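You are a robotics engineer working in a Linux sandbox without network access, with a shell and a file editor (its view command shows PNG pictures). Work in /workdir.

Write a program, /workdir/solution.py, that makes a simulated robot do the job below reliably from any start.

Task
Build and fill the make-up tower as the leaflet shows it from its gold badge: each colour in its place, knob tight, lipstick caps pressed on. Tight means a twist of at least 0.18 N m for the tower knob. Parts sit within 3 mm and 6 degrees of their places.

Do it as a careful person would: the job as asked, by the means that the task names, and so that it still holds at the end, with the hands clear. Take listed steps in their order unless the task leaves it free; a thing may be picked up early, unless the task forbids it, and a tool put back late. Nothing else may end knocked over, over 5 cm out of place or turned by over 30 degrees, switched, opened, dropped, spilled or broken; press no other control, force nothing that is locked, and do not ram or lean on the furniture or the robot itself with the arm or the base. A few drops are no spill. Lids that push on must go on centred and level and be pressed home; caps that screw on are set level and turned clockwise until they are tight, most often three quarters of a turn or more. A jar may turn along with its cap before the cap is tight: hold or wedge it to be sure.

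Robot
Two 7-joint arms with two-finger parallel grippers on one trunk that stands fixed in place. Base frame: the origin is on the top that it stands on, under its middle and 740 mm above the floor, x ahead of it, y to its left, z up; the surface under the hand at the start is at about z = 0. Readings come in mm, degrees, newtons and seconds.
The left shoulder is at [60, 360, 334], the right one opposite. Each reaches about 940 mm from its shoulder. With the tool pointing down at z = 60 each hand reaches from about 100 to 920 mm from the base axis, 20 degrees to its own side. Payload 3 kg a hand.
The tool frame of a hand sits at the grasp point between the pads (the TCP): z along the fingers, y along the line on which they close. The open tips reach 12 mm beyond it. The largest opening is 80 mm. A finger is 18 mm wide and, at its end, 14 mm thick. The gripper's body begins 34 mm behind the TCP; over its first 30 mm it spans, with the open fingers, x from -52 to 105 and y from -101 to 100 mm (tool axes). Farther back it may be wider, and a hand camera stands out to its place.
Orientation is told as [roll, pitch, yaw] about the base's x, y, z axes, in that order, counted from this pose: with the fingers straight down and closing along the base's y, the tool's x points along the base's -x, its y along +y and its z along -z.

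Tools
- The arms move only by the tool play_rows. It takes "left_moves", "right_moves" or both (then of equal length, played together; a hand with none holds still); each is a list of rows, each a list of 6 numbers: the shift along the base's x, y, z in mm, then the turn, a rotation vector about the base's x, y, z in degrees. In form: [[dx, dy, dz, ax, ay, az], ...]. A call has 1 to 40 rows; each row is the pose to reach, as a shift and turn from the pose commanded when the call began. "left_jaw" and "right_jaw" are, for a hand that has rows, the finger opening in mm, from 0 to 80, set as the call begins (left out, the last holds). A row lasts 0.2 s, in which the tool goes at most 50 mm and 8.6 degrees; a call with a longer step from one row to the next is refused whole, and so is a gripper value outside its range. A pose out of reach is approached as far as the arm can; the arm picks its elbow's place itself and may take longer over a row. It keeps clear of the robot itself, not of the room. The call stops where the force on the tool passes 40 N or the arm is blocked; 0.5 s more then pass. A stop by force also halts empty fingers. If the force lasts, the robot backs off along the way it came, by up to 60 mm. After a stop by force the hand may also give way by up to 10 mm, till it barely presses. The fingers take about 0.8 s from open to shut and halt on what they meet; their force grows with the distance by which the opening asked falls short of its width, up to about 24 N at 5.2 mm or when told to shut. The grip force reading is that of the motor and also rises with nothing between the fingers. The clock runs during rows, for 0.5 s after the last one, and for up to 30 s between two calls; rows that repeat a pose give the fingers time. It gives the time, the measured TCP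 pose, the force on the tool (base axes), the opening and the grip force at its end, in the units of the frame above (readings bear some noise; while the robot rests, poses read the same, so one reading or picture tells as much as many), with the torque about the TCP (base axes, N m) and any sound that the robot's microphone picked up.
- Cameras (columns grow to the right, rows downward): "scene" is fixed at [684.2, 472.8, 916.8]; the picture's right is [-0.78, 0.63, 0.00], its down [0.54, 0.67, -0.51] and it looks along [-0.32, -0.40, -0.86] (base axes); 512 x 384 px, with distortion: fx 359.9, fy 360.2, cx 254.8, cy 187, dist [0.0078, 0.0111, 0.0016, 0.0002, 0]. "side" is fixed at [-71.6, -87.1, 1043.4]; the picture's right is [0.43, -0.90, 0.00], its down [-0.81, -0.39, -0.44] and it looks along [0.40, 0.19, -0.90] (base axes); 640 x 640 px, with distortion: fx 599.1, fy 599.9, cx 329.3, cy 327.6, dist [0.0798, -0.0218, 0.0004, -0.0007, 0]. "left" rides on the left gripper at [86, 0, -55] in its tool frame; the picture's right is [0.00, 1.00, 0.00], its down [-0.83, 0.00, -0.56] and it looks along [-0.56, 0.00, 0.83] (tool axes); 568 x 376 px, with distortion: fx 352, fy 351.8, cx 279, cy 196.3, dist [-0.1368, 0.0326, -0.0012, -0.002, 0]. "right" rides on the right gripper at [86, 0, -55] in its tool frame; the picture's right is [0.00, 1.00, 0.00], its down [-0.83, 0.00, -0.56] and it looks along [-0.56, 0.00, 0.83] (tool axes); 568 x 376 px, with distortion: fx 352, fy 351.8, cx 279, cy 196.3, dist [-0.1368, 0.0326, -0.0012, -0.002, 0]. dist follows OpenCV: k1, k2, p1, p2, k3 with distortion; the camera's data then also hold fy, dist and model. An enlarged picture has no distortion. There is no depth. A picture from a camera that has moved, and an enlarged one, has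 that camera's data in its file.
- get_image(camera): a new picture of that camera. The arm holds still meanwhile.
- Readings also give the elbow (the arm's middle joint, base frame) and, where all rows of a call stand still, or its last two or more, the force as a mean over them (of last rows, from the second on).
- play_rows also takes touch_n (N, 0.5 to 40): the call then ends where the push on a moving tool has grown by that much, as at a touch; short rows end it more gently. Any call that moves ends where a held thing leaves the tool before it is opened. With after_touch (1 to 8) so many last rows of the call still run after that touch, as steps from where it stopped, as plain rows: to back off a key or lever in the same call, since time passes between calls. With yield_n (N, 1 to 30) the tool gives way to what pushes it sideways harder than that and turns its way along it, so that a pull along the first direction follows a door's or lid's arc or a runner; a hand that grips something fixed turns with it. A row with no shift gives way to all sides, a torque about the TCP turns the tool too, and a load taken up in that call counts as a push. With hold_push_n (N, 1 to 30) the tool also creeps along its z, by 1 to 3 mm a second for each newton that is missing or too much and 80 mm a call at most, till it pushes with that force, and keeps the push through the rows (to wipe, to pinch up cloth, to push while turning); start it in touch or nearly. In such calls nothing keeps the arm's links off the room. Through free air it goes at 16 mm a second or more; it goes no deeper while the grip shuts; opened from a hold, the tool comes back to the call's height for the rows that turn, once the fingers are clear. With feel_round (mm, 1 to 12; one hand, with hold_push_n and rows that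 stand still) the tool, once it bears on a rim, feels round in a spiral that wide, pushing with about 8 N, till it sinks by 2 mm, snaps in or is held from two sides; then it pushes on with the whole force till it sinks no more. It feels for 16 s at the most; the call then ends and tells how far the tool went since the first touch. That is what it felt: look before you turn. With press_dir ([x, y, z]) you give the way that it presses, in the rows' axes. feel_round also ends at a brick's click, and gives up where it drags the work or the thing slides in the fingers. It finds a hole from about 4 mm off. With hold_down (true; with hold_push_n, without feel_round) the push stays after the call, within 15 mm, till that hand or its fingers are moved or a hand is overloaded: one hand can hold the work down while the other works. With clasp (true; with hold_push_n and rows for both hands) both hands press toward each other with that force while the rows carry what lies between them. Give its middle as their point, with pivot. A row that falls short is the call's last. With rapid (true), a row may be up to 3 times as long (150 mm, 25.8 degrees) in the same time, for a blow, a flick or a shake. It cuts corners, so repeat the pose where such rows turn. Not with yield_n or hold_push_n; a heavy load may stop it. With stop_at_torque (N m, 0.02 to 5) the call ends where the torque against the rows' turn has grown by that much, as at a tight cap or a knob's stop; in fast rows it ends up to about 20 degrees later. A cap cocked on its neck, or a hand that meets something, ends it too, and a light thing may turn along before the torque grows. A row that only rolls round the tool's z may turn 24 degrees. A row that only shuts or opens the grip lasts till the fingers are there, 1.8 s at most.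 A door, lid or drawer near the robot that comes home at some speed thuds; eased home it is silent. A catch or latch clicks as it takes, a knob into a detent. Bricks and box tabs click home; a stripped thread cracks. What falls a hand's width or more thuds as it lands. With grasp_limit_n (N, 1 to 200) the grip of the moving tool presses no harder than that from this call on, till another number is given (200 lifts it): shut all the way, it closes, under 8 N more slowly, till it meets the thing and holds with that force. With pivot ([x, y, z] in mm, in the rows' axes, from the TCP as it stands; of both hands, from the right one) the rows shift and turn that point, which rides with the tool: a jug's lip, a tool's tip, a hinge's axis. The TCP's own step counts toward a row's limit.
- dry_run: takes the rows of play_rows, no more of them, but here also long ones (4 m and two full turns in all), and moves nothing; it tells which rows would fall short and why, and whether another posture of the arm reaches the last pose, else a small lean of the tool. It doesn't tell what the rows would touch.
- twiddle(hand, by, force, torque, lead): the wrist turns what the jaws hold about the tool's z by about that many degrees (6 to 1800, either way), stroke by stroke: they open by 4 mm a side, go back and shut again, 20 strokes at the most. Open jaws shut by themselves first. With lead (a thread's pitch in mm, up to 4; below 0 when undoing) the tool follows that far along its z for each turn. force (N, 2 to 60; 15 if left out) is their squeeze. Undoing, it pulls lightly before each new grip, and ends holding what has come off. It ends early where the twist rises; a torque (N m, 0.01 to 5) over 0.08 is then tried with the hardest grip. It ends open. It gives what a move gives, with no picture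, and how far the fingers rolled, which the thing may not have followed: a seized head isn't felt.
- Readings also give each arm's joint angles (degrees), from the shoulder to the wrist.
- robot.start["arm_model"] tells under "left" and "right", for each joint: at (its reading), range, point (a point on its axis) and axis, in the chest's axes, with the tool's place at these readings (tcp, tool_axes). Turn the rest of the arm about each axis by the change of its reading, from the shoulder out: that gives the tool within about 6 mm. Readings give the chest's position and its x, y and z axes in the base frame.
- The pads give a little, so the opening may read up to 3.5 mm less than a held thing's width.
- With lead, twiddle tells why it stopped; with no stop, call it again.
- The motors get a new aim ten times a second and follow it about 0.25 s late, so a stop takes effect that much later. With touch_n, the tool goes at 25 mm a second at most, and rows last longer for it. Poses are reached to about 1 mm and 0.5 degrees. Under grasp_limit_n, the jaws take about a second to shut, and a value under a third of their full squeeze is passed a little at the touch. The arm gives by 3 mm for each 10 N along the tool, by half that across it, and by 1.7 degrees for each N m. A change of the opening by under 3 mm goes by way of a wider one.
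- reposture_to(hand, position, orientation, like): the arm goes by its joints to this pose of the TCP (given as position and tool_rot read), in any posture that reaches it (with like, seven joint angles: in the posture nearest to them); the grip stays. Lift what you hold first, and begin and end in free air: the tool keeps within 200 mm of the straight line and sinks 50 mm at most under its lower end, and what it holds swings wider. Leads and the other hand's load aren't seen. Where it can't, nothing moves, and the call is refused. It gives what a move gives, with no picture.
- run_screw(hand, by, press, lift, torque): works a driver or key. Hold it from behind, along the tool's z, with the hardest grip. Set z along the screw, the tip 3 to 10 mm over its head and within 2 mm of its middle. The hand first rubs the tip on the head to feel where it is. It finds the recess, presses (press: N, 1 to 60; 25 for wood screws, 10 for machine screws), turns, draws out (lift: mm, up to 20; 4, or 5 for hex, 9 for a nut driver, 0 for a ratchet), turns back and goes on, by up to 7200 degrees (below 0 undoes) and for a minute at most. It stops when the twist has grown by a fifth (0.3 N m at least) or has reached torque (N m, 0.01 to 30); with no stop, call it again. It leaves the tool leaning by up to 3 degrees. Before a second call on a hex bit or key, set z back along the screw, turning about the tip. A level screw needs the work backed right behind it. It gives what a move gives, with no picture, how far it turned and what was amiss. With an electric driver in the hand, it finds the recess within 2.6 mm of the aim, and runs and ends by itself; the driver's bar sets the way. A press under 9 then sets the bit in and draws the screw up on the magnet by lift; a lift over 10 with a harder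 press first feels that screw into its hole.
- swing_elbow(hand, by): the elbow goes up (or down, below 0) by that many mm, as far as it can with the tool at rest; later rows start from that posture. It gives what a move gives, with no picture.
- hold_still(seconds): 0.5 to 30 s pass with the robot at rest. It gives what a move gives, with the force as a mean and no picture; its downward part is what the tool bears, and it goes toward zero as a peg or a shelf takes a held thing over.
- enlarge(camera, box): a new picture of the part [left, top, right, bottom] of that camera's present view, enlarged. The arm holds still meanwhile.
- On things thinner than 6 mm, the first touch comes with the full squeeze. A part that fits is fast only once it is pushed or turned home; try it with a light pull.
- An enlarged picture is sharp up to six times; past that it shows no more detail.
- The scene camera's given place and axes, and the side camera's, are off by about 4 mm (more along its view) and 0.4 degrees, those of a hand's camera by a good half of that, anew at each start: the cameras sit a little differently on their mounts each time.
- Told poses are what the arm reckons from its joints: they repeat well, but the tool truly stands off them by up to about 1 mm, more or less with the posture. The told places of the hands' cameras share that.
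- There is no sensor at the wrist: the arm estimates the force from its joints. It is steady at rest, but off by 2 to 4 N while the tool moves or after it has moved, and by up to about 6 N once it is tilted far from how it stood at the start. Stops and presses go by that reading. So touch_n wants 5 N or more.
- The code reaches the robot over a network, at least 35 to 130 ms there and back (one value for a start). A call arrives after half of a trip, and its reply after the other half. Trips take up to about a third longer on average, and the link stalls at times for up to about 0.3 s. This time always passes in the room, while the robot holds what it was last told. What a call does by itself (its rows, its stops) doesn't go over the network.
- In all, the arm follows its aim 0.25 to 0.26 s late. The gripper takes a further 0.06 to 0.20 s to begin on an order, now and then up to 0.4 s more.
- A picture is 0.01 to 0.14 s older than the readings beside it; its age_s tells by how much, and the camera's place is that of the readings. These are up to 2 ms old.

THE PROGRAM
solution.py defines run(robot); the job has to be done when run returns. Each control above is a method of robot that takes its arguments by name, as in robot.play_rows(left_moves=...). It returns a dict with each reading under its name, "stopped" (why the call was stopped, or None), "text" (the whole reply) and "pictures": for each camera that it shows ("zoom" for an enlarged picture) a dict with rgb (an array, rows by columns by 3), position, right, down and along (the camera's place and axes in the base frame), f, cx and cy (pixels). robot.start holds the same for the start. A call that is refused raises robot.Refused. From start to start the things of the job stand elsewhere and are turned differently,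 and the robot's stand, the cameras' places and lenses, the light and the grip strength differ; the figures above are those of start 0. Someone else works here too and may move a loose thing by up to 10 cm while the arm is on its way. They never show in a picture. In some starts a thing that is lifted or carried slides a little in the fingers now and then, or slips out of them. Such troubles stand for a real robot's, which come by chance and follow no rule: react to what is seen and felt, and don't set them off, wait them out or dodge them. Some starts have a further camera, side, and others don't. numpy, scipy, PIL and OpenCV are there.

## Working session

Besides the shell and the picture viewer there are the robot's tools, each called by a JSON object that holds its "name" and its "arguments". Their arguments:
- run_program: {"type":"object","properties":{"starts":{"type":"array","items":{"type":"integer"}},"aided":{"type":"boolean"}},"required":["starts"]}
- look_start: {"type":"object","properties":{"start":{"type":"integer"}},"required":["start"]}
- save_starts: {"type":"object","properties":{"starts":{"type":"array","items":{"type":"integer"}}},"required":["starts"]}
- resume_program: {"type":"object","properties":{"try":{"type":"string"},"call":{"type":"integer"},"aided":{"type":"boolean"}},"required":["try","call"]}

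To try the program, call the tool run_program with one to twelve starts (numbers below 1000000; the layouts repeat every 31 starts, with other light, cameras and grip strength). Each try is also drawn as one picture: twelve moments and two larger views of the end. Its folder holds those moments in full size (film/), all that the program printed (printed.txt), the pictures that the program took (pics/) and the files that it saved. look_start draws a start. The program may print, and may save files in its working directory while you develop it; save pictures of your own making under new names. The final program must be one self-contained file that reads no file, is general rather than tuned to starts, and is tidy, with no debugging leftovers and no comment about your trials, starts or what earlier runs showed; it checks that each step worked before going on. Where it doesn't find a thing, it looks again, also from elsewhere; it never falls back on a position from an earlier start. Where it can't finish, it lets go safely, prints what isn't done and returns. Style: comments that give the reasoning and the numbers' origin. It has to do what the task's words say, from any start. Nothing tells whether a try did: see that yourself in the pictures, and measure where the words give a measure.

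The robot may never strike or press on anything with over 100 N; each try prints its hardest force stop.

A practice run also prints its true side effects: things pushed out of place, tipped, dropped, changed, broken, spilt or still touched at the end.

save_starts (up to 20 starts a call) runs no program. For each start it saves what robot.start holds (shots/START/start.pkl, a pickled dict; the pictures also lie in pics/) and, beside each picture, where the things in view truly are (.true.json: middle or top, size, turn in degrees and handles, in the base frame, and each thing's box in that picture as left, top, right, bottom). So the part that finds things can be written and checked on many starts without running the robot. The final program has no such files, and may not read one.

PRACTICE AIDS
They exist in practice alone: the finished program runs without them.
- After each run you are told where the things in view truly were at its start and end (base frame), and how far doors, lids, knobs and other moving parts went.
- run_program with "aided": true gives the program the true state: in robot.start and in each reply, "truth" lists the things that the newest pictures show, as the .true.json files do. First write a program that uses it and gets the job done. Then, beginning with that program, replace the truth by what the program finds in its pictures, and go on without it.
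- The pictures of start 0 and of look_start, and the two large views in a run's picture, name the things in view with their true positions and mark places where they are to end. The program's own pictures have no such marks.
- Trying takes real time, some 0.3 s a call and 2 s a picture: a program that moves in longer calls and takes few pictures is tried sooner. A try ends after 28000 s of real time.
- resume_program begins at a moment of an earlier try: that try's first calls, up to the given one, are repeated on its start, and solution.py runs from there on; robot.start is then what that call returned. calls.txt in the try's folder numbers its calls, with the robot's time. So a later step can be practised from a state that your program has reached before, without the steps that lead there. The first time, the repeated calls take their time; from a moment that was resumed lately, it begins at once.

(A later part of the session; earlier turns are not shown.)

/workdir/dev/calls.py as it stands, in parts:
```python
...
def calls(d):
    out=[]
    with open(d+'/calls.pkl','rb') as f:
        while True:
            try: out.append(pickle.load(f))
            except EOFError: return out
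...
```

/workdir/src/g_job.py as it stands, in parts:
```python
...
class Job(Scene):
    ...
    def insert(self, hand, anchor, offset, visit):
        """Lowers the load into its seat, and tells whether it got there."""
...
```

```bash
cd /workdir; cat dev/tr.py dev/calls.py; python3 dev/calls.py runs/021_start1 322 360 | cut -c1-260; for s in 4 5 8; do echo == $s; sed -n '/DONE 9/,$p' runs/021_start$s/notes.txt | grep -v "locate\|pressing\|badge" | cut -c1-170 | head -42; done
```

```text
# python3 dev/tr.py run a b word : truth of things with this word in their name, with the tool pose
import sys; sys.path.insert(0,'/workdir/dev')
from rep import *
d=glob.glob(f'/workdir/runs/{sys.argv[1]}')[0]; a,b=int(sys.argv[2]),int(sys.argv[3]); last=None
for n,name,k,r in calls(d):
    if 'left_position' in r: last=r
    if a<=n<=b and r.get('truth') and name=='get_image':
        h=k['camera']
        print(n,h,last[h+'_position'],last[h+'_tool_rot'],last[h+'_width'],[{x:v for x,v in t.items() if x not in('box','name','handles')} for t in r['truth'] if sys.argv[4] in t['name']])
import pickle,sys,numpy as np
def calls(d):
    out=[]
    with open(d+'/calls.pkl','rb') as f:
        while True:
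            try: out.append(pickle.load(f))
            except EOFError: return out
if __name__=='__main__':
    a,b=int(sys.argv[2]),int(sys.argv[3])
    for n,name,k,r in calls(sys.argv[1]):
        if a<=n<=b:
            h='left' if 'left_moves' in k or k.get('hand')=='left' else 'right'
            kk={x:((len(v),np.round(v[-1],1).tolist()) if x.endswith('moves') else v) for x,v in k.items()}
            print(n,name,kk,'->',r.get('stopped'),*([r[h+x] for x in('_position','_tool_rot','_force','_ft_torque','_width')] if h+'_position' in r else [r['text'][:300] if name=='dry_run' else '']),{x:v for x,v in r.items() if not x.startswith(('left','right','chest','text','pictures','truth','stopped','time','taken'))} or '')
322 play_rows {'left_moves': (10, [0.1, 0.2, -1.2, 0.2, -0.1, -104.4]), 'stop_at_torque': 0.27} -> None [350.1, -0.5, 107.2] [0.0, 0.2, 165.2] [-2.7, 0.3, 21.0] [0.2, 0.05, 0.01] 25.2 {'stops so far': '1, the hardest at 40 N'}
323 play_rows {'left_moves': (1, [0.1, 0.1, 2.9, 0.0, 0.1, -0.0]), 'left_jaw': 38.0} -> None [350.1, 0.6, 104.2] [0.0, 0.2, 165.2] [-0.6, -0.3, 2.8] [0.24, -0.09, 0.02] 38.2 {'stops so far': '1, the hardest at 40 N'}
324 play_rows {'left_moves': (8, [0.2, -0.8, 5.1, -0.2, 0.1, 148.6])} -> None [350.9, -0.4, 109.1] [-0.3, -0.3, -45.6] [0.5, -1.1, 1.7] [0.2, -0.02, 0.1] 38.2 {'stops so far': '1, the hardest at 40 N'}
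325 play_rows {'left_moves': (7, [-0.3, 0.1, 0.3, 0.2, 0.2, 105.9])} -> None [350.6, -0.5, 109.6] [0.0, -0.1, 60.0] [0.7, -0.8, 1.4] [0.08, 0.08, -0.02] 38.2 {'stops so far': '1, the hardest at 40 N'}
326 play_rows {'left_moves': (1, [0.0, 0.0, 0.0, 0.0, 0.0, 0.0]), 'grasp_limit_n': 20, 'left_jaw': 0.0} -> None [350.3, -0.5, 109.6] [0.0, -0.1, 59.7] [1.0, -0.8, 1.7] [0.17, 0.07, -0.11] 25.2 {'stops so far': '1, the hardest at 40 N'}
327 play_rows {'left_moves': (1, [-0.1, 0.1, -3.6, -0.0, 0.0, 0.1])} -> None [350.4, -0.5, 109.6] [0.0, -0.1, 59.7] [-0.7, 1.4, 9.4] [0.25, 0.13, -0.05] 25.2 {'stops so far': '1, the hardest at 40 N'}
328 play_rows {'left_moves': (14, [-0.1, 0.3, -3.9, 0.0, 0.1, -150.4]), 'stop_at_torque': 0.27} -> None [350.3, -1.2, 106.7] [0.3, -0.2, -90.3] [-4.6, -0.2, 15.7] [0.03, 0.02, 0.17] 25.2 {'stops so far': '1, the hardest at 40 N'}
329 play_rows {'left_moves': (10, [-0.0, 0.5, -0.7, 0.2, 0.0, -104.5]), 'stop_at_torque': 0.27} -> stopped in row 3 (left hand): the torque grew by the amount asked; the commanded pose is now the measured one [349.9, -1.2, 106.7] [0.0, 0.2, -102.5] [-1.7, 0.2,
330 play_rows {'left_moves': (9, [0.4, 1.0, -1.1, -0.2, 0.1, -15.0])} -> None [350.3, -0.2, 106.7] [0.0, -0.2, -117.0] [-2.5, -0.5, 6.2] [0.01, -0.11, 0.2] 25.2 {'stops so far': '1, the hardest at 40 N'}
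331 hold_still {'seconds': 0.5} -> None [359.7, -439.8, 560.1] [0.1, -0.1, 0.1] [-0.9, 2.4, -1.4] [-0.29, -0.42, 0.11] 43.0 {'stops so far': '1, the hardest at 40 N'}
332 hold_still {'seconds': 0.5} -> None [359.7, -439.8, 560.0] [0.1, -0.1, 0.1] [-0.6, 2.4, -1.2] [-0.27, -0.37, 0.11] 43.0 {'stops so far': '1, the hardest at 40 N'}
333 hold_still {'seconds': 0.5} -> None [359.7, -439.8, 560.0] [0.1, -0.1, 0.1] [-0.5, 2.4, -1.3] [-0.28, -0.37, 0.11] 43.0 {'stops so far': '1, the hardest at 40 N'}
334 hold_still {'seconds': 0.5} -> None [359.8, -439.8, 560.0] [0.1, -0.1, 0.1] [-0.2, 2.5, -1.2] [-0.27, -0.38, 0.07] 43.0 {'stops so far': '1, the hardest at 40 N'}
335 play_rows {'left_moves': (1, [-0.0, -0.0, 2.6, 0.1, -0.1, -0.3]), 'left_jaw': 38.0} -> None [350.2, -0.0, 108.0] [0.0, -0.2, -117.7] [-0.6, -0.9, 2.3] [0.04, -0.1, 0.1] 38.2 {'stops so far': '1, the hardest at 40 N'}
336 hold_still {'seconds': 0.5} -> None [359.8, -439.8, 560.0] [0.1, -0.1, 0.1] [0.0, 2.3, -1.2] [-0.23, -0.31, 0.07] 43.0 {'stops so far': '1, the hardest at 40 N'}
337 hold_still {'seconds': 0.5} -> None [359.8, -439.8, 560.0] [0.1, -0.1, 0.1] [0.3, 2.4, -1.2] [-0.23, -0.26, 0.07] 43.0 {'stops so far': '1, the hardest at 40 N'}
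338 hold_still {'seconds': 0.5} -> None [359.8, -439.8, 560.0] [0.1, -0.1, 0.1] [0.2, 2.2, -1.1] [-0.24, -0.29, 0.07] 43.0 {'stops so far': '1, the hardest at 40 N'}
339 hold_still {'seconds': 0.5} -> None [359.8, -439.8, 560.0] [0.1, -0.1, 0.1] [0.3, 1.9, -1.0] [-0.21, -0.3, 0.05] 43.0 {'stops so far': '1, the hardest at 40 N'}
340 play_rows {'left_moves': (9, [0.0, -0.1, 1.0, 0.1, 0.1, 157.9])} -> None [350.6, -0.1, 109.1] [-0.3, 0.2, 40.5] [0.2, -0.5, 1.6] [0.07, -0.08, 0.08] 38.2 {'stops so far': '1, the hardest at 40 N'}
341 play_rows {'left_moves': (3, [-0.1, -0.0, 0.1, 0.1, 0.0, 19.7])} -> None [350.4, 0.1, 108.9] [0.3, 0.1, 60.0] [-0.1, -1.4, 1.4] [0.16, -0.01, 0.12] 38.2 {'stops so far': '1, the hardest at 40 N'}
342 play_rows {'left_moves': (1, [0.0, 0.0, 0.0, 0.0, 0.0, 0.0]), 'grasp_limit_n': 20, 'left_jaw': 0.0} -> None [350.2, -0.1, 109.0] [0.2, 0.2, 60.1] [0.7, -1.5, 1.8] [0.19, -0.15, 0.21] 25.2 {'stops so far': '1, the hardest at 40 N'}
343 play_rows {'left_moves': (1, [-0.0, -0.1, -3.3, 0.0, -0.1, -0.0])} -> None [350.3, -0.1, 109.0] [0.2, 0.1, 60.1] [-2.0, 1.5, 10.0] [0.22, 0.03, 0.14] 25.2 {'stops so far': '1, the hardest at 40 N'}
344 play_rows {'left_moves': (14, [-0.0, -0.1, -3.3, -0.3, -0.1, -150.8]), 'stop_at_torque': 0.27} -> None [350.4, -0.1, 102.9] [-0.1, 0.2, -90.7] [-0.2, 1.5, 2.0] [0.06, 0.05, 0.26] 25.4 {'stops so far': '1, the hardest at 40 N'}
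345 play_rows {'left_moves': (10, [-0.1, -0.1, 2.6, -0.2, 0.1, -104.3]), 'stop_at_torque': 0.27} -> None [349.9, -0.9, 102.6] [-0.2, 0.0, 164.6] [-0.9, -0.8, -6.2] [0.15, -0.1, -0.01] 25.2 {'stops so far': '1, the hardest at 40 N'}
346 play_rows {'left_moves': (1, [0.4, 0.7, 6.4, -0.2, 0.1, 0.0]), 'left_jaw': 38.0} -> None [350.5, -0.2, 111.1] [-0.2, 0.0, 164.7] [0.4, -1.0, 1.8] [0.19, 0.03, -0.01] 38.4 {'stops so far': '1, the hardest at 40 N'}
347 play_rows {'left_moves': (8, [-0.1, -0.0, -0.8, -0.1, -0.1, 148.9])} -> None [350.4, 0.7, 110.9] [0.1, -0.3, -45.9] [0.7, -1.0, 0.5] [0.15, 0.04, 0.02] 38.4 {'stops so far': '1, the hardest at 40 N'}
348 play_rows {'left_moves': (7, [-0.0, -0.3, -0.3, -0.1, 0.1, 106.2])} -> None [350.7, -0.1, 110.3] [0.1, -0.1, 60.5] [0.3, -1.4, 2.3] [0.23, -0.04, 0.06] 38.4 {'stops so far': '1, the hardest at 40 N'}
349 play_rows {'left_moves': (1, [0.0, 0.0, 0.0, 0.0, 0.0, 0.0]), 'grasp_limit_n': 20, 'left_jaw': 0.0} -> None [350.2, 0.1, 110.1] [0.1, -0.1, 59.8] [0.6, -1.1, 2.1] [0.17, -0.03, -0.03] 25.2 {'stops so far': '1, the hardest at 40 N'}
350 play_rows {'left_moves': (1, [-0.1, -0.1, -3.8, -0.1, -0.0, -0.1])} -> None [350.2, -0.0, 110.1] [0.1, -0.1, 59.8] [-1.9, 2.0, 10.6] [0.17, 0.0, 0.01] 25.2 {'stops so far': '1, the hardest at 40 N'}
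351 play_rows {'left_moves': (14, [0.1, -0.2, -4.4, -0.1, 0.2, -150.5]), 'stop_at_torque': 0.27} -> None [350.8, -0.0, 103.3] [0.1, 0.4, -89.8] [-2.2, -0.6, 4.0] [0.43, -0.29, 0.59] 20.6 {'stops so far': '1, the hardest at 40 N'}
352 play_rows {'left_moves': (10, [-0.3, -0.1, 1.0, -0.1, 0.2, -104.8]), 'stop_at_torque': 0.27} -> None [350.8, -0.4, 103.5] [-0.2, 0.2, 165.1] [1.7, 1.3, 0.7] [0.12, -0.23, 0.25] 20.4 {'stops so far': '1, the hardest at 40 N'}
353 play_rows {'left_moves': (1, [-0.2, 0.1, 4.2, -0.0, 0.1, -0.0]), 'left_jaw': 38.0} -> None [350.1, 0.3, 106.8] [0.1, -0.3, 164.6] [-0.8, 2.0, -0.4] [0.15, -0.09, 0.06] 38.6 {'stops so far': '1, the hardest at 40 N'}
354 play_rows {'left_moves': (8, [0.0, -0.1, 0.8, 0.1, -0.0, 148.8])} -> None [351.9, -1.4, 109.5] [-0.1, -0.3, -45.7] [3.6, -3.7, 2.3] [0.1, -0.07, -0.03] 38.4 {'stops so far': '1, the hardest at 40 N'}
355 play_rows {'left_moves': (7, [-0.3, 0.2, 0.2, 0.0, 0.1, 106.1])} -> None [350.6, -0.7, 109.0] [0.0, 0.0, 59.8] [2.3, -1.4, 1.6] [0.16, 0.0, 0.05] 38.2 {'stops so far': '1, the hardest at 40 N'}
356 play_rows {'left_moves': (1, [0.0, 0.0, 0.0, 0.0, 0.0, 0.0]), 'grasp_limit_n': 20, 'left_jaw': 0.0} -> None [349.6, -0.6, 108.7] [0.0, 0.0, 59.7] [-0.2, -2.5, 1.3] [0.23, -0.07, 0.07] 0.0 {'stops so far': '1, the hardest at 40 N'}
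357 play_rows {'left_moves': (1, [0.0, 0.0, 0.0, 0.0, 0.0, 0.0]), 'left_jaw': 38.0} -> None [350.1, -0.8, 108.7] [-0.1, 0.0, 59.7] [1.9, -3.8, 1.1] [0.26, -0.08, 0.1] 37.7 {'stops so far': '1, the hardest at 40 N'}
358 play_rows {'left_moves': (6, [0.0, 0.0, 80.0, 0.0, 0.0, 0.0])} -> None [349.3, 0.3, 188.3] [0.0, 0.0, 59.8] [0.2, -1.9, 0.4] [0.22, -0.09, 0.02] 37.9 {'stops so far': '1, the hardest at 40 N'}
359 dry_run {'left_moves': (9, [52.2, 90.1, 76.0, 0.0, -0.0, -179.9])} -> None every row is in reach {'every row is in reach': ''}
360 play_rows {'left_moves': (22, [47.4, 78.2, 69.4, 0.0, 0.0, -157.4]), 'left_jaw': 80.0} -> None [397.6, 77.6, 258.0] [-0.2, 0.0, -98.0] [-0.6, -2.5, 1.2] [0.29, -0.13, 0.06] 79.4 {'stops so far': '1, the hardest at 40 N'}
== 4
256 DONE 9
256 plan knob right <311.6 85.6 0.0|1.0> 0.00 0.84 1.15 40 [0.00 0.00 1.00]
265 grasp None 25.1 [-0.07 0.11 0.10 -0.00 0.10 -0.07] [-4.2 -0.90 0.70]
272 down True [-0.08 -0.39 2.01 0.09 -0.09 0.04] [-0.40 -1.20 1.60] None
275 sits knob [0.11 -0.09 0.75 0.00 0.00 -0.00] 0.54
275 stroke left 75 -195
286 turned 255.1 None [-8.6 -0.60 11.4] [0.17 -0.12 0.22] None
293 turned 255.0 None [-5.5 -0.20 14.9] [-0.09 -0.02 0.05] None
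300 turned 254.9 None [-6.0 -0.70 12.8] [0.12 -0.18 0.22] None
307 turned 255.1 None [-6.9 -2.20 13.5] [0.14 -0.01 0.23] None
314 turned 183.6 stopped in row 5 (left hand): the torque grew by the amount  [-1.10 0.40 -0.20] [0.16 -0.09 0.29] None
319 torques [0.19 0.19 0.19 0.19]
324 torques [0.21 0.20 0.21 0.20]
324 twist -0.02 None
330 turned 254.9 None [-7.3 -0.90 15.6] [0.08 -0.10 0.17] None
337 turned 255.1 None [-6.1 0.70 18.8] [0.30 -0.29 0.17] None
343 turned 81.1 stopped in row 9 (left hand): the torque grew by the amount  [-3.5 0.10 0.70] [0.07 -0.39 0.15] None
348 torques [0.25 0.26 0.25 0.27]
353 torques [0.15 0.16 0.14 0.15]
353 twist 0.11 None
358 turned 255.0 None [-6.0 1.90 9.4] [0.06 -0.27 0.08] None
365 turned 255.1 None [-11.5 3.5 14.0] [0.10 -0.30 0.30] None
372 turned 189.1 stopped in row 6 (left hand): the torque grew by the amount  [-2.10 0.30 0.30] [-0.16 -0.12 0.32] None
377 torques [0.28 0.37 0.24 0.26]
382 torques [0.07 0.07 0.06 0.05]
382 twist 0.22 None
388 turned 255.4 None [-0.30 0.10 -3.3] [0.08 -0.08 0.00] None
394 turned 42.5 stopped in row 7 (left hand): the force on the tool passed i [-3.2 -0.40 -1.60] [-0.12 -0.18 0.16] None
399 torques [0.36 0.31 0.26 0.25]
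404 torques [0.13 0.14 0.15 0.14]
404 twist 0.15 None
407 TROUBLE Lost("the tray isn't where it was")
417 again base [1.91 0.34 0.00 0.00 0.00 -19.4] 0.41
433 still there tray 0.49
433 stroke left 75 -195
445 turned 156.5 stopped in row 2 (left hand): the torque grew by the amount  [0.10 1.90 -1.70] [0.04 -0.23 -0.01] None
450 torques [0.27 0.31 0.25 0.28]
455 torques [0.17 0.18 0.17 0.17]
455 twist 0.11 None
461 turned 186.9 stopped in row 6 (left hand): the torque grew by the amount  [-1.60 -2.00 -0.70] [0.22 -0.09 0.15] None
466 torques [0.18 0.16 0.15 0.15]
471 torques [0.14 0.14 0.13 0.14]
== 5
254 DONE 9
254 plan knob left <80.3 -103.4 0.0|0.7> 15.0 2.82 1.14 40 [0.00 0.00 1.00]
263 grasp None 25.2 [-0.46 0.18 -0.08 -0.10 0.17 0.04] [0.20 0.80 1.50]
271 down True [1.20 -1.06 1.94 -0.17 0.06 0.15] [1.30 -2.40 -1.10] None
274 sits knob [0.28 0.63 2.73 0.00 0.00 -0.00] 0.66
274 stroke left 60 -210
284 turned 255.0 None [0.40 4.3 17.8] [0.20 -0.06 0.05] None
291 turned 255.0 None [-4.0 2.40 14.3] [0.10 -0.25 -0.08] None
298 turned 255.1 None [0.60 4.9 13.2] [-0.10 -0.12 -0.06] None
305 turned 255.1 None [-2.20 1.40 17.4] [0.03 0.03 0.14] None
312 turned 255.0 None [-3.8 1.70 14.7] [0.10 -0.16 -0.02] None
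319 turned 255.1 None [-2.10 3.2 16.5] [0.08 -0.09 0.04] None
326 turned 255.0 None [-1.80 3.4 23.4] [-0.04 -0.18 -0.04] None
333 turned 254.9 None [-2.50 3.2 18.5] [0.32 0.15 0.06] None
340 turned 254.9 None [1.30 1.00 10.0] [0.11 0.06 0.24] None
347 turned 255.3 None [-1.40 1.40 -4.5] [-0.07 -0.15 0.05] None
354 turned 255.0 None [-0.30 0.50 1.20] [0.19 -0.02 0.14] None
361 turned 168.1 stopped in row 3 (left hand): the torque grew by the amount  [-0.70 0.30 1.50] [0.20 -0.17 0.03] None
366 torques [-0.05 -0.07 -0.04 -0.10]
371 torques [-0.08 -0.12 -0.09 -0.12]
371 twist 0.04 None
376 turned 19.0 stopped in row 4 (left hand): the torque grew by the amount  [-2.50 1.30 -0.10] [0.03 -0.37 -0.03] None
381 torques [0.17 -0.01 0.07 0.03]
386 torques [-0.18 -0.16 -0.17 -0.17]
386 twist 0.24 None
389 TROUBLE Lost("the tray isn't where it was")
399 again base [-0.55 -0.38 0.00 0.00 0.00 26.5] 0.49
408 still there tray 0.57
408 stroke left 60 -210
417 turned 36.5 stopped in row 6 (left hand): the force on the tool passed i [0.20 -1.10 0.90] [0.26 -0.01 0.11] None
422 torques [0.08 0.15 0.09 0.11]
427 torques [-0.01 -0.02 -0.02 -0.05]
427 twist 0.13 None
431 turned 80.0 stopped in row 9 (left hand): the torque grew by the amount  [-0.80 3.4 0.00] [0.12 -0.18 -0.18] None
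436 torques [0.15 0.07 0.00 -0.05]
441 torques [-0.05 -0.06 -0.06 -0.09]
441 twist 0.11 None
445 turned 41.0 stopped in row 6 (left hand): the force on the tool passed i [-0.70 2.50 0.60] [0.20 -0.04 0.15] None
450 torques [0.10 -0.02 0.07 0.03]
455 torques [-0.05 -0.07 -0.06 -0.05]
455 twist 0.10 None
460 turned 255.5 None [-0.40 0.00 -0.40] [0.09 0.04 -0.02] None
== 8
195 DONE 9
195 plan knob left <201.4 -30.7 0.0|-0.0> 0.00 1.08 1.14 40 [0.00 0.00 1.00]
203 grasp None 25.3 [0.28 0.17 -0.20 0.10 0.20 -0.03] [-1.10 -1.00 0.30]
210 down True [0.15 -0.84 1.75 -0.00 0.05 0.23] [-1.00 -1.70 1.80] None
213 sits knob [-0.43 -0.15 2.10 0.00 0.00 0.00] 0.65
213 stroke left 60 -210
223 turned 255.0 None [-4.8 1.80 17.1] [0.02 0.01 -0.04] None
230 turned 255.1 None [-1.50 -0.50 13.9] [-0.11 0.08 0.03] None
237 turned 255.0 None [-4.5 -0.20 18.8] [-0.01 -0.09 -0.01] None
244 turned 254.9 None [-1.50 -1.70 20.4] [0.20 -0.07 -0.07] None
251 turned 255.1 None [-7.3 3.5 35.0] [0.12 0.00 0.12] None
258 turned 255.2 None [-5.4 9.2 32.1] [0.14 0.01 0.03] None
265 turned 255.0 None [-1.70 11.0 23.7] [0.05 -0.02 -0.02] None
272 turned 255.0 None [-1.30 2.50 15.1] [0.38 -0.16 -0.13] None
279 turned 163.4 stopped in row 3 (left hand): the torque grew by the amount  [-0.20 0.90 3.9] [-0.02 0.09 -0.09] None
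284 torques [0.16 0.17 0.14 0.15]
289 torques [0.04 0.03 0.03 0.09]
289 twist 0.11 None
295 turned 254.7 None [0.30 -0.20 1.80] [0.03 0.08 0.39] None
302 turned 255.1 None [-0.30 -1.60 -0.40] [0.16 -0.18 0.01] None
309 turned 255.1 None [0.40 -0.60 0.20] [0.19 -0.14 0.35] None
316 turned 253.8 stopped in row 10 (left hand): the torque grew by the amount [-0.50 -0.20 0.80] [-0.05 -0.16 0.41] None
321 torques [0.26 0.27 0.26 0.27]
326 torques [0.05 0.06 0.00 -0.04]
326 twist 0.25 None
330 TROUBLE Lost("the tray isn't where it was")
340 again base [-1.59 46.8 0.00 0.00 0.00 -35.7] 0.39
346 still there tray 0.28
346 stroke left 60 -210
355 turned 5.9 stopped in row 3 (left hand): the force on the tool passed i [-0.40 0.10 3.4] [0.15 0.01 0.06] None
360 torques [0.09 0.02 0.02 0.09]
365 torques [-0.13 -0.12 -0.09 -0.05]
365 twist 0.15 None
370 turned 254.7 None [-3.2 -0.60 0.50] [0.32 0.12 0.33] None
377 turned 255.0 None [1.30 -0.30 0.80] [0.08 0.15 -0.09] None
383 turned 0.40 stopped in row 3 (left hand): the force on the tool passed i [0.60 -2.00 0.10] [0.08 0.11 0.11] None
388 torques [0.08 0.07 0.14 -0.02]
393 torques [0.12 0.15 0.14 0.13]
393 twist -0.07 None
398 turned 241.0 stopped in row 10 (left hand): the held thing left the tool; [-0.10 -1.80 1.60] [0.19 -0.09 0.11] None
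403 torques [0.05 0.07 0.03 0.04]
408 torques [0.08 0.10 0.10 0.07]
```

View /workdir/runs/021_start1/film.png

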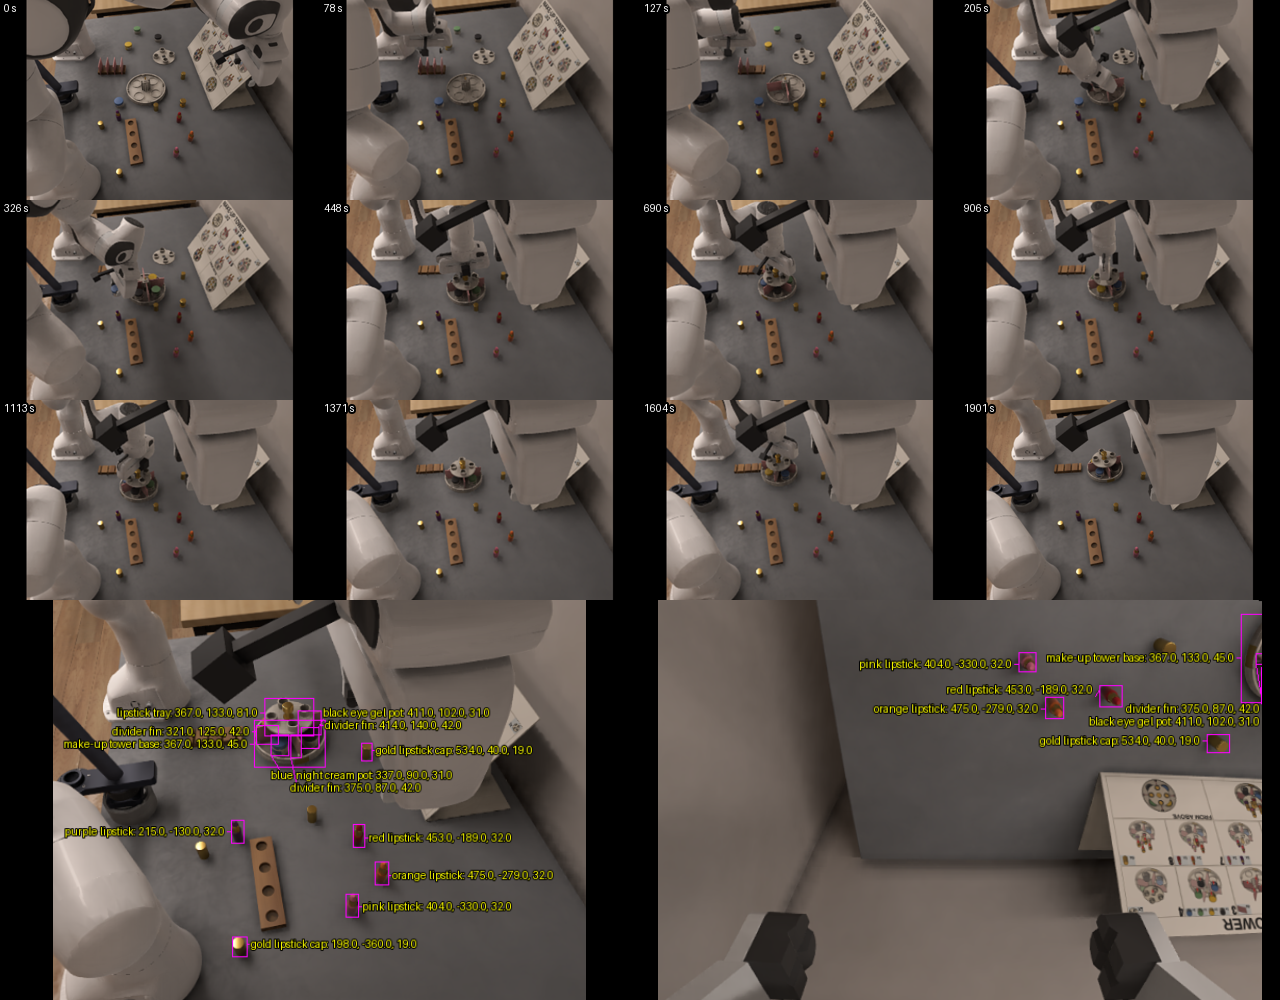

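```bash
cd /workdir; ls runs | tr '\n' ' '; echo; grep -n "def tighten" -A45 dev/g_job_v1.py | head -70; for d in runs/0*; do [ -f $d/calls.txt ] && c=$(grep -c "twiddle" $d/calls.txt); [ "$c" != 0 ] && echo $d $c; done; cat dev/x3.py dev/x4.py | head -80
```

```text
003_start0 004_start1 005_start1 006_start32 007_start1 008_start1 009_start1 010_start3 010_start7 011_start12 011_start14 011_start15 011_start17 011_start19 011_start2 011_start22 011_start23 011_start25 011_start9 012_start1 013_start1 013_start2 013_start4 014_start1 014_start2 014_start4 015_start2 016_start2 017_start2 018_start2 019_start1 019_start4 020_start1 020_start4 020_start5 020_start8 021_start0 021_start1 021_start12 021_start4 021_start5 021_start8 
257:    def tighten(self, knob):
258-        """Turns the knob stroke by stroke till it bears twice the twist that is asked for, or the pads slip."""
259-        hand, first, last = self.stroke(knob)
260-        note("stroke", hand.name, first, last)
261-
262-        def tool(yaw):  # the hand follows the thread's pitch of about 1 mm
263-            return shift(*knob.pose[:3, 3] + UP * (yaw - first) / 360) @ grip(26, 0, 0, yaw)
264-
265-        def roll(start, end, step):
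266-            return [tool(yaw) for yaw in np.linspace(start, end, int(abs(end - start) / step) + 2)]
267-
268-        self.go(hand, shift(z=60) @ tool(first), roll(first, last, 8))
269-        pictures = [hand.look()]
270-        self.confirm(knob.on, pictures, 12)
271-        hand.line(shift(z=30) @ tool(first), jaw=38)
272-        self.confirm(knob.on, pictures + [hand.look()], 2)
273-        missed = hand.line(tool(first), step=5, touch_n=TOUCH + 1)
274-        twist, end = 0.0, last + 30  # the last 30 degrees are kept for the final twist
275-        for _ in range(0, 12 * 360, first - end):  # it takes about six turns
276-            if not missed:
277-                hand.jaws(0)
278-            if missed or not 22.5 < hand.width < 27.5:
279-                self.release(hand, 38)
280-                raise Lost(knob)
281-            stopped = hand.play(roll(first, end, 15), stop_at_torque=0.22)
282-            yaw = end + (heading(hand.aim @ DOWN) - end + 20) % 360 - 20
283-            note("turned", first - yaw, stopped, hand.force, hand.torque, hand.heard)
284-            if stopped:
285-                stopped = hand.play(roll(yaw, yaw - 30, 2), stop_at_torque=2.2 * TIGHT)
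286-                yaw += (heading(hand.aim @ DOWN) - yaw + 180) % 360 - 180
287-                twist = hand.torque[2]
288-                hand.jaws(38)
289-                # The torque reading has an offset, which shows once the fingers are open.
290-                twist = 2.2 * TIGHT if stopped and "torque" in stopped else twist - hand.torque[2]
291-                note("twist", twist, stopped, yaw, hand.heard)
292-                if twist > 1.5 * TIGHT:
293-                    break
294-            hand.jaws(38)
295-            hand.play(roll(yaw, first, 22))
296-        hand.line(shift(z=45) @ hand.aim, step=15)
297-        picture = hand.look()
298-        self.confirm(knob.on, [picture], 4)
299-        knob.pose = knob.on.pose @ shift(z=6)
300-        seen = fit([picture], knob.shape, shift(z=THREAD / 2) @ knob.pose, self.others(knob), (0.1, 0.1, 3, 0, 0, 0))[0]
301-        note("knob height", difference(knob.pose, seen))
302-        if twist <= 1.5 * TIGHT:
runs/015_start2 2
runs/016_start2 4
runs/017_start2 4
runs/018_start2 4
def tr(kind):
    return [(t['centre'],t['foot_top_z'],t['yaw']) for t in _P.last.get('truth',[]) if kind in t['name']]
def say(tag,hand,tool):
    note(tag,difference(tool,hand.pose),hand.force,hand.torque,hand.width,'|',(_P.last['stopped'] or '')[:110],'|',{k:v for k,v in _P.last.items() if not k.startswith(('left','right','chest','text','pictures','truth','stopped'))})
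def take(job,kind,seat):
    _,thing,start,end=job.plan([t for t in job.all(kind) if not t.seated],seat)
    hand=start.hand; note('plan',kind,hand.name,slant(start.grip@DOWN),end and end.cost)
    job.pick(thing,start); hand.look()
    end=job.visits(hand,thing,seat,[inverse(hand.held)],False)[0]
    return hand,thing,end
def put(job,kind,anchor,offset,entry):
    hand,thing,end=take(job,kind,anchor.pose@offset)
    tool=lambda h:anchor.pose@offset@shift(z=h)@end.place@inverse(hand.held)
    job.go(hand,tool(entry+50))
    P=[job.see_load(hand)]; job.confirm(anchor,P,4)
    hand.line(tool(entry+25)); P.append(job.see_load(hand)); job.confirm(anchor,P,2)
    hand.line(tool(entry+3),step=10); hand.look()
    hand.line(tool(-2),step=2,touch_n=6); say('down',hand,tool(0)); hand.look(); note(tr(kind),tr('base'))
    return hand,thing,end,tool
def feel(hand,tool,kind,push=8,r=3):
    hand.play([hand.aim]*5,hold_push_n=push,feel_round=r,press_dir=[0,0,-1]); say('feel',hand,tool(0)); hand.look(); note(tr(kind),tr('base'))
def done(job,hand,thing,end,pose):
    job.release(hand,end.opening+4); thing.pose,thing.seated=pose@end.place,True
    p=hand.look(); job.confirm(thing,[p],3); note(tr(thing.kind),tr('base')); snapshot(job,thing.kind)
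RESUME='/workdir/runs/016_start2/state_0316_tw.pkl'
def main(job):
    hand=job.hands[0]; knob=job.all('knob')[0]; tray=job.all('tray')[0]
    at=np.array([239.9,39.8,108.5])
    for i in range(4):
        hand.line(tool_pose(at,heading(hand.aim@DOWN)))
        back=60-hand.joints[6]
        hand.play([hand.aim@turn(z=-back*j/12) for j in range(1,13)]); note(hand.joints)
        hand.jaws(0); start=hand.aim; say('shut',hand,start)
        for k in range(4):
            rows=[hand.aim@shift(z=j*12/360)@turn(z=12*j) for j in range(1,6)]
            st=hand.play(rows,stop_at_torque=0.15); say('tw',hand,start); note(hand.joints[6],tr('base'))
            if st: break
        p=hand.look(); snapshot(job,'tw'); at[2]=hand.pose[2,3]; note(tr('base'))
        if st: break
        hand.jaws(36)
    for t in (0.15,0.3,0.5):
        hand.play([hand.aim]*3); say('rest',hand,start)
        rows=[hand.aim@turn(z=2*j) for j in range(1,16)]
        st=hand.play(rows,stop_at_torque=t); say('tw %s'%t,hand,start); hand.look(); note(tr('base'))
def tr(kind):
    return [(t['centre'],t['foot_top_z'],t['yaw']) for t in _P.last.get('truth',[]) if kind in t['name']]
def say(tag,hand,tool):
    note(tag,difference(tool,hand.pose),hand.force,hand.torque,hand.width,'|',(_P.last['stopped'] or '')[:110],'|',{k:v for k,v in _P.last.items() if not k.startswith(('left','right','chest','text','pictures','truth','stopped'))})
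def take(job,kind,seat):
    _,thing,start,end=job.plan([t for t in job.all(kind) if not t.seated],seat)
    hand=start.hand; note('plan',kind,hand.name,slant(start.grip@DOWN),end and end.cost)
    job.pick(thing,start); hand.look()
    end=job.visits(hand,thing,seat,[inverse(hand.held)],False)[0]
    return hand,thing,end
def put(job,kind,anchor,offset,entry):
    hand,thing,end=take(job,kind,anchor.pose@offset)
    tool=lambda h:anchor.pose@offset@shift(z=h)@end.place@inverse(hand.held)
    job.go(hand,tool(entry+50))
    P=[job.see_load(hand)]; job.confirm(anchor,P,4)
    hand.line(tool(entry+25)); P.append(job.see_load(hand)); job.confirm(anchor,P,2)
    hand.line(tool(entry+3),step=10); hand.look()
    hand.line(tool(-2),step=2,touch_n=6); say('down',hand,tool(0)); hand.look(); note(tr(kind),tr('base'))
    return hand,thing,end,tool
def feel(hand,tool,kind,push=8,r=3):
    hand.play([hand.aim]*5,hold_push_n=push,feel_round=r,press_dir=[0,0,-1]); say('feel',hand,tool(0)); hand.look(); note(tr(kind),tr('base'))
def done(job,hand,thing,end,pose):
    job.release(hand,end.opening+4); thing.pose,thing.seated=pose@end.place,True
    p=hand.look(); job.confirm(thing,[p],3); note(tr(thing.kind),tr('base')); snapshot(job,thing.kind)
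RESUME='/workdir/runs/017_start2/state_0332_tw.pkl'
def main(job):
    _P.n=341
    for k in list(SOUGHT): SOUGHT[k]=(*SOUGHT[k][:3],0.05)
    hand=job.hands[0]; hand.read(dict(_P.r.start,stopped='x')); knob=job.all('knob')[0]; tray=job.all('tray')[0]
    job.release(hand,40); knob.pose=tray.pose@shift(z=6); knob.seated=True
    p=hand.look(); tray.pose[2,3]=70; tray.pose=fit([p],tray.shape,tray.pose,job.others(tray),(3,3,0,0,0,5))[0]; knob.pose=tray.pose@shift(z=6); note(tray.pose)
    def confirm(thing,pictures,radius=12):
        pose=settle(pictures,thing.shape,[thing.pose],radius,job.others(thing),1.5,(10,10,0,0,0,5))
        note('confirm',thing.kind,difference(thing.pose,pose),match(pictures[-1:],thing.shape,pose,job.others(thing),SOUGHT[thing.kind][1])); thing.pose=pose; return True
    job.confirm=confirm
    L=[]
```

```bash
cd /workdir; for r in 015 016 017; do echo == $r; grep -n "tw\|twid" runs/${r}_start2/notes.txt | cut -c1-330 | head -30; done; python3 - <<'E'
import sys; sys.path.insert(0,'dev')
from calls import calls
for r in ('015','016'):
    for n,name,k,res in calls(f'runs/{r}_start2'):
        if name=='twiddle': print(r,n,k,res['text'][:900].replace('\n',' | '))
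E
for s in 1 4 5 8; do echo == 020 $s; grep "turned\|twist\|knob h" runs/020_start$s/notes.txt | cut -c1-170 | tail -12 ; done
```

```text
== 015
25:301 feel [-0.42 -0.26 4.0 -0.21 -0.21 0.05] [-0.50 -2.00 0.20] [-0.16 0.02 0.13] 25.2 | stopped in row 5 (left hand): it sank and bears again, or is held from two sides; the commanded pose is now the measured one | {'time': 471.2, 'the left tool went since the first touch': [-0.8, -0.1, 0.0]}
67:303 tw [1.98 0.04 2.80 -10.8 10.1 -58.3] [0.00 -1.50 0.10] [-0.03 -0.02 -0.04] 0.00 | the grip shut on nothing | {'time': 517.7, 'fingers rolled': 240.0, 'strokes': 2}
93:305 tw [1.98 0.04 2.80 -10.8 10.1 -58.3] [0.20 -1.70 -0.10] [0.00 0.00 -0.02] 0.00 | the jaws are shut, and hold nothing | {'time': 519.8, 'fingers rolled': 0.0, 'strokes': 0}
== 016
5:309 tw [-0.93 0.26 -0.31 0.73 -0.07 -120.1] [0.10 -0.20 -0.50] [-0.07 -0.01 -0.04] 40.2 |  | {'time': 507.6, 'fingers rolled': 480.0, 'strokes': 4}
8:311 tw [-0.93 -0.14 -2.01 0.92 -0.19 -60.5] [0.30 -1.40 0.60] [0.02 0.02 -0.08] 39.5 |  | {'time': 547.0, 'fingers rolled': 480.0, 'strokes': 4}
11:313 tw [-1.03 0.56 -3.8 -0.67 -0.44 179.4] [0.60 -1.00 0.20] [-0.06 0.15 -0.03] 40.2 |  | {'time': 578.3, 'fingers rolled': 480.0, 'strokes': 4}
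14:315 tw [-0.63 0.16 -5.1 1.25 -0.48 -121.2] [0.40 -1.00 0.10] [-0.03 0.02 -0.03] 40.2 |  | {'time': 618.4, 'fingers rolled': 480.0, 'strokes': 4}
== 017
3:321 tw [-0.06 -0.02 -0.23 -0.22 0.01 -60.2] [0.10 -0.50 0.80] [-0.09 0.09 0.02] 24.8 |  | {'time': 625.9}
5:322 tw [0.04 -0.02 -0.43 -0.42 0.02 -120.0] [0.60 0.70 -1.10] [-0.25 0.09 -0.04] 24.8 |  | {'time': 627.5}
7:323 tw [0.04 -0.12 -0.53 -0.93 0.28 -179.8] [0.50 0.20 0.70] [-0.18 0.07 0.01] 24.8 |  | {'time': 629.0}
9:324 tw [0.04 -0.12 -0.63 0.63 -0.33 119.9] [0.30 -0.40 1.30] [-0.02 0.16 0.07] 24.8 |  | {'time': 630.8}
14:331 tw [-0.24 0.12 0.27 -0.02 -0.09 -19.1] [1.70 0.00 0.90] [-0.40 0.15 -0.02] 24.8 | stopped in row 3 (left hand): the torque grew by the amount asked; the commanded pose is now the measured one | {'time': 638.8}
18:334 tw 0.15 [-0.24 0.12 0.27 -0.02 -0.09 -20.1] [0.70 0.60 1.30] [-0.32 0.20 -0.03] 24.8 | stopped in row 2 (left hand): the torque grew by the amount asked; the commanded pose is now the measured one | {'time': 641.0}
21:337 tw 0.3 [-0.24 0.22 0.27 -0.02 -0.09 -23.4] [0.50 1.00 0.10] [-0.12 -0.04 -0.16] 24.8 | stopped in row 3 (left hand): the torque grew by the amount asked; the commanded pose is now the measured one | {'time': 643.4}
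24:340 tw 0.5 [0.16 -0.08 0.17 -0.05 0.15 -52.2] [0.80 -0.10 -0.20] [-0.20 0.13 0.39] 24.8 |  | {'time': 650.2}
015 303 {'hand': 'left', 'by': 1080, 'force': 15, 'torque': 0.3, 'lead': 1.0} time: 517.7 | left_position: [243.0, 39.6, 110.1] | left_tool_rot: [-12.1, 7.3, -105.8] | left_force: [0.0, -1.5, 0.1] | left_mean force: [0.18, -1.49, -0.15] | left_ft_torque: [-0.03, -0.02, -0.04] | left_width: 0.0 | left_finger_force: 0.1 | left_joint angles: [0.7, 4.9, 57.4, 152.6, -2.0, 38.6, -44.8] | left_elbow: [130.0, 289.8, 645.0] | right_position: [359.8, -440.0, 560.0] | right_tool_rot: [0.0, 0.1, 0.0] | right_force: [-0.4, -0.2, 1.1] | right_mean force: [-0.35, -0.14, 1.1] | right_ft_torque: [-0.09, -0.03, -0.08] | right_width: 79.4 | right_finger_force: 0.0 | right_joint angles: [17.9, -44.5, -18.5, 121.6, -13.1, 101.2, 1.8] | right_elbow: [-90.1, -436.1, 614.0] | chest position: [0.1, -0.1, 333.9] | chest axes: [[1.0, 0.0, 0.0], [0.0, 1.0, 0.0], [0.0, 0.0, 1.0]] | fingers rolled: 240.0 | strokes: 2 | stopped: the grip shut on nothing
015 305 {'hand': 'left', 'by': 1080, 'force': 15, 'torque': 0.3, 'lead': 1.0} time: 519.8 | left_position: [243.0, 39.6, 110.1] | left_tool_rot: [-12.1, 7.3, -105.8] | left_force: [0.2, -1.7, -0.1] | left_mean force: [0.15, -1.54, -0.11] | left_ft_torque: [0.0, 0.0, -0.02] | left_width: 0.0 | left_finger_force: 0.0 | left_joint angles: [0.7, 4.9, 57.4, 152.6, -2.0, 38.6, -44.8] | left_elbow: [130.0, 289.8, 645.0] | right_position: [359.8, -440.0, 560.0] | right_tool_rot: [0.0, 0.1, 0.0] | right_force: [-0.4, -0.3, 1.3] | right_mean force: [-0.3, -0.35, 1.3] | right_ft_torque: [-0.09, -0.05, -0.08] | right_width: 79.4 | right_finger_force: 0.0 | right_joint angles: [17.9, -44.5, -18.5, 121.6, -13.1, 101.2, 1.8] | right_elbow: [-90.1, -436.1,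 614.0] | chest position: [0.1, -0.1, 333.9] | chest axes: [[1.0, 0.0, 0.0], [0.0, 1.0, 0.0], [0.0, 0.0, 1.0]] | fingers rolled: 0.0 | strokes: 0 | stopped: the jaws are shut, and hold nothing
016 309 {'hand': 'left', 'by': 480, 'force': 15, 'torque': 0.3, 'lead': 1.0} time: 507.6 | left_position: [239.3, 39.8, 112.4] | left_tool_rot: [-0.1, 0.6, -165.1] | left_force: [0.1, -0.2, -0.5] | left_mean force: [0.3, 0.04, -0.48] | left_ft_torque: [-0.07, -0.01, -0.04] | left_width: 40.2 | left_finger_force: 0.1 | left_joint angles: [28.8, -2.4, 32.8, 162.2, 1.9, 19.8, -105.3] | left_elbow: [87.8, 294.0, 653.1] | right_position: [359.9, -439.9, 560.1] | right_tool_rot: [0.0, 0.1, 0.1] | right_force: [-0.1, -0.7, 0.5] | right_mean force: [-0.37, -0.5, 0.33] | right_ft_torque: [0.0, -0.1, -0.07] | right_width: 79.4 | right_finger_force: 0.1 | right_joint angles: [17.9, -44.5, -18.6, 121.6, -13.2, 101.2, 1.8] | right_elbow: [-89.9, -436.0, 614.0] | chest position: [0.1, -0.1, 333.9] | chest axes: [[1.0, 0.0, 0.0], [0.0, 1.0, 0.0], [0.0, 0.0, 1.0]] | fingers rolled: 480.0 | strokes: 4
016 311 {'hand': 'left', 'by': 480, 'force': 15, 'torque': 0.3, 'lead': 1.0} time: 547.0 | left_position: [239.3, 39.4, 110.7] | left_tool_rot: [0.4, 0.8, -105.5] | left_force: [0.3, -1.4, 0.6] | left_mean force: [0.24, -1.11, 0.71] | left_ft_torque: [0.02, 0.02, -0.08] | left_width: 39.5 | left_finger_force: 0.0 | left_joint angles: [30.0, -1.8, 31.3, 161.9, 0.4, 19.9, -44.5] | left_elbow: [90.9, 293.1, 652.0] | right_position: [359.9, -439.9, 560.1] | right_tool_rot: [0.0, 0.1, 0.1] | right_force: [-0.4, -0.3, 0.9] | right_mean force: [-0.09, -0.27, 0.82] | right_ft_torque: [-0.07, -0.09, -0.03] | right_width: 79.4 | right_finger_force: 0.0 | right_joint angles: [17.9, -44.5, -18.5, 121.6, -13.1, 101.2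, 1.8] | right_elbow: [-89.9, -436.0, 614.0] | chest position: [0.1, -0.1, 333.9] | chest axes: [[1.0, 0.0, 0.0], [0.0, 1.0, 0.0], [0.0, 0.0, 1.0]] | fingers rolled: 480.0 | strokes: 4
016 313 {'hand': 'left', 'by': 480, 'force': 15, 'torque': 0.3, 'lead': 1.0} time: 578.3 | left_position: [239.2, 40.1, 108.9] | left_tool_rot: [-0.5, 0.1, 134.4] | left_force: [0.6, -1.0, 0.2] | left_mean force: [0.58, -0.9, 0.42] | left_ft_torque: [-0.06, 0.15, -0.03] | left_width: 40.2 | left_finger_force: 0.1 | left_joint angles: [34.8, -1.4, 26.3, 162.2, 0.3, 19.1, -164.8] | left_elbow: [92.9, 292.2, 652.1] | right_position: [359.9, -439.9, 560.1] | right_tool_rot: [0.0, 0.1, 0.1] | right_force: [-0.7, 0.6, 0.7] | right_mean force: [-0.55, 0.66, 0.67] | right_ft_torque: [-0.16, -0.14, -0.05] | right_width: 79.4 | right_finger_force: 0.1 | right_joint angles: [17.9, -44.5, -18.5, 121.6, -13.1, 101.2, 1.8] | right_elbow: [-89.9, -436.0, 614.0] | chest position: [0.1, -0.1, 333.9] | chest axes: [[1.0, 0.0, 0.0], [0.0, 1.0, 0.0], [0.0, 0.0, 1.0]] | fingers rolled: 480.0 | strokes: 4
016 315 {'hand': 'left', 'by': 480, 'force': 15, 'torque': 0.3, 'lead': 1.0} time: 618.4 | left_position: [239.6, 39.7, 107.6] | left_tool_rot: [0.1, 1.1, -166.2] | left_force: [0.4, -1.0, 0.1] | left_mean force: [0.28, -1.05, 0.0] | left_ft_torque: [-0.03, 0.02, -0.03] | left_width: 40.2 | left_finger_force: 0.0 | left_joint angles: [33.0, -1.1, 28.0, 162.4, -1.6, 18.3, -103.7] | left_elbow: [94.9, 290.9, 651.0] | right_position: [359.9, -439.9, 560.1] | right_tool_rot: [0.0, 0.1, 0.1] | right_force: [-0.4, 0.4, 0.5] | right_mean force: [-0.32, 0.37, 0.59] | right_ft_torque: [-0.08, -0.14, -0.08] | right_width: 79.4 | right_finger_force: 0.1 | right_joint angles: [17.9, -44.5, -18.5, 121.6, -13.1, 101.2, 1.8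] | right_elbow: [-89.9, -436.0, 614.0] | chest position: [0.1, -0.1, 333.9] | chest axes: [[1.0, 0.0, 0.0], [0.0, 1.0, 0.0], [0.0, 0.0, 1.0]] | fingers rolled: 480.0 | strokes: 4
== 020 1
== 020 4
== 020 5
316 turned 210.0 None [1.40 0.40 0.20] [0.04 -0.01 0.00] None
322 turned 210.1 None [-5.0 1.90 0.40] [-0.02 -0.14 -0.22] None
328 turned 210.0 None [0.50 1.20 -3.6] [0.12 -0.10 -0.08] None
334 turned 210.1 None [-4.8 2.00 1.30] [0.18 -0.06 -0.13] None
340 turned 210.0 None [-0.80 1.90 -1.10] [0.02 -0.18 -0.13] None
345 turned 154.0 stopped in row 12 (left hand): the torque grew by the amount asked; the commanded pose is now the measured one [-0.60 0.80 -1.80] [0.01 -0.48 0.00] None
347 twist 0.29 None -123.8 None
372 turned 0.20 stopped in row 3 (left hand): the torque grew by the amount asked; the commanded pose is now the measured one [-2.60 2.00 -0.80] [0.11 -0.38 -0.10] None
374 twist 0.31 None 30.1 None
400 turned 167.8 stopped in row 3 (left hand): the torque grew by the amount asked; the commanded pose is now the measured one [0.10 2.20 -0.30] [-0.12 -0.21 -0.23] None
402 twist 0.29 None -137.4 None
404 knob height [0.09 -0.09 -0.14 0.00 0.00 0.00]
== 020 8
566 turned 22.0 stopped in row 3 (left hand): the torque grew by the amount asked; the commanded pose is now the measured one [-2.10 -1.30 0.90] [0.10 -0.29 -0.16] None
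568 twist 0.21 None 8.6 None
573 turned 209.5 stopped in row 5 (left hand): the torque grew by the amount asked; the commanded pose is now the measured one [-1.90 0.20 1.00] [0.12 -0.10 -0.19] None
575 twist 0.24 None -178.9 None
580 turned 5.9 stopped in row 3 (left hand): the torque grew by the amount asked; the commanded pose is now the measured one [-0.40 -1.10 1.00] [0.16 0.08 -0.23] None
582 twist 0.34 None 24.4 None
608 turned 178.1 stopped in row 3 (left hand): the torque grew by the amount asked; the commanded pose is now the measured one [-3.9 -0.30 2.00] [-0.05 -0.22 -0.12] None
610 twist 0.22 None -147.7 None
615 turned 0.40 stopped in row 2 (left hand): the torque grew by the amount asked; the commanded pose is now the measured one [-0.20 -0.90 1.20] [0.05 0.04 -0.05] None
617 twist 0.11 None 29.8 None
621 turned 54.1 stopped in row 7 (left hand): the held thing left the tool; the commanded pose is now the measured one [-0.20 -2.10 1.20] [0.09 -0.02 -0.03] None
623 twist 0.08 None -24.1 None
```

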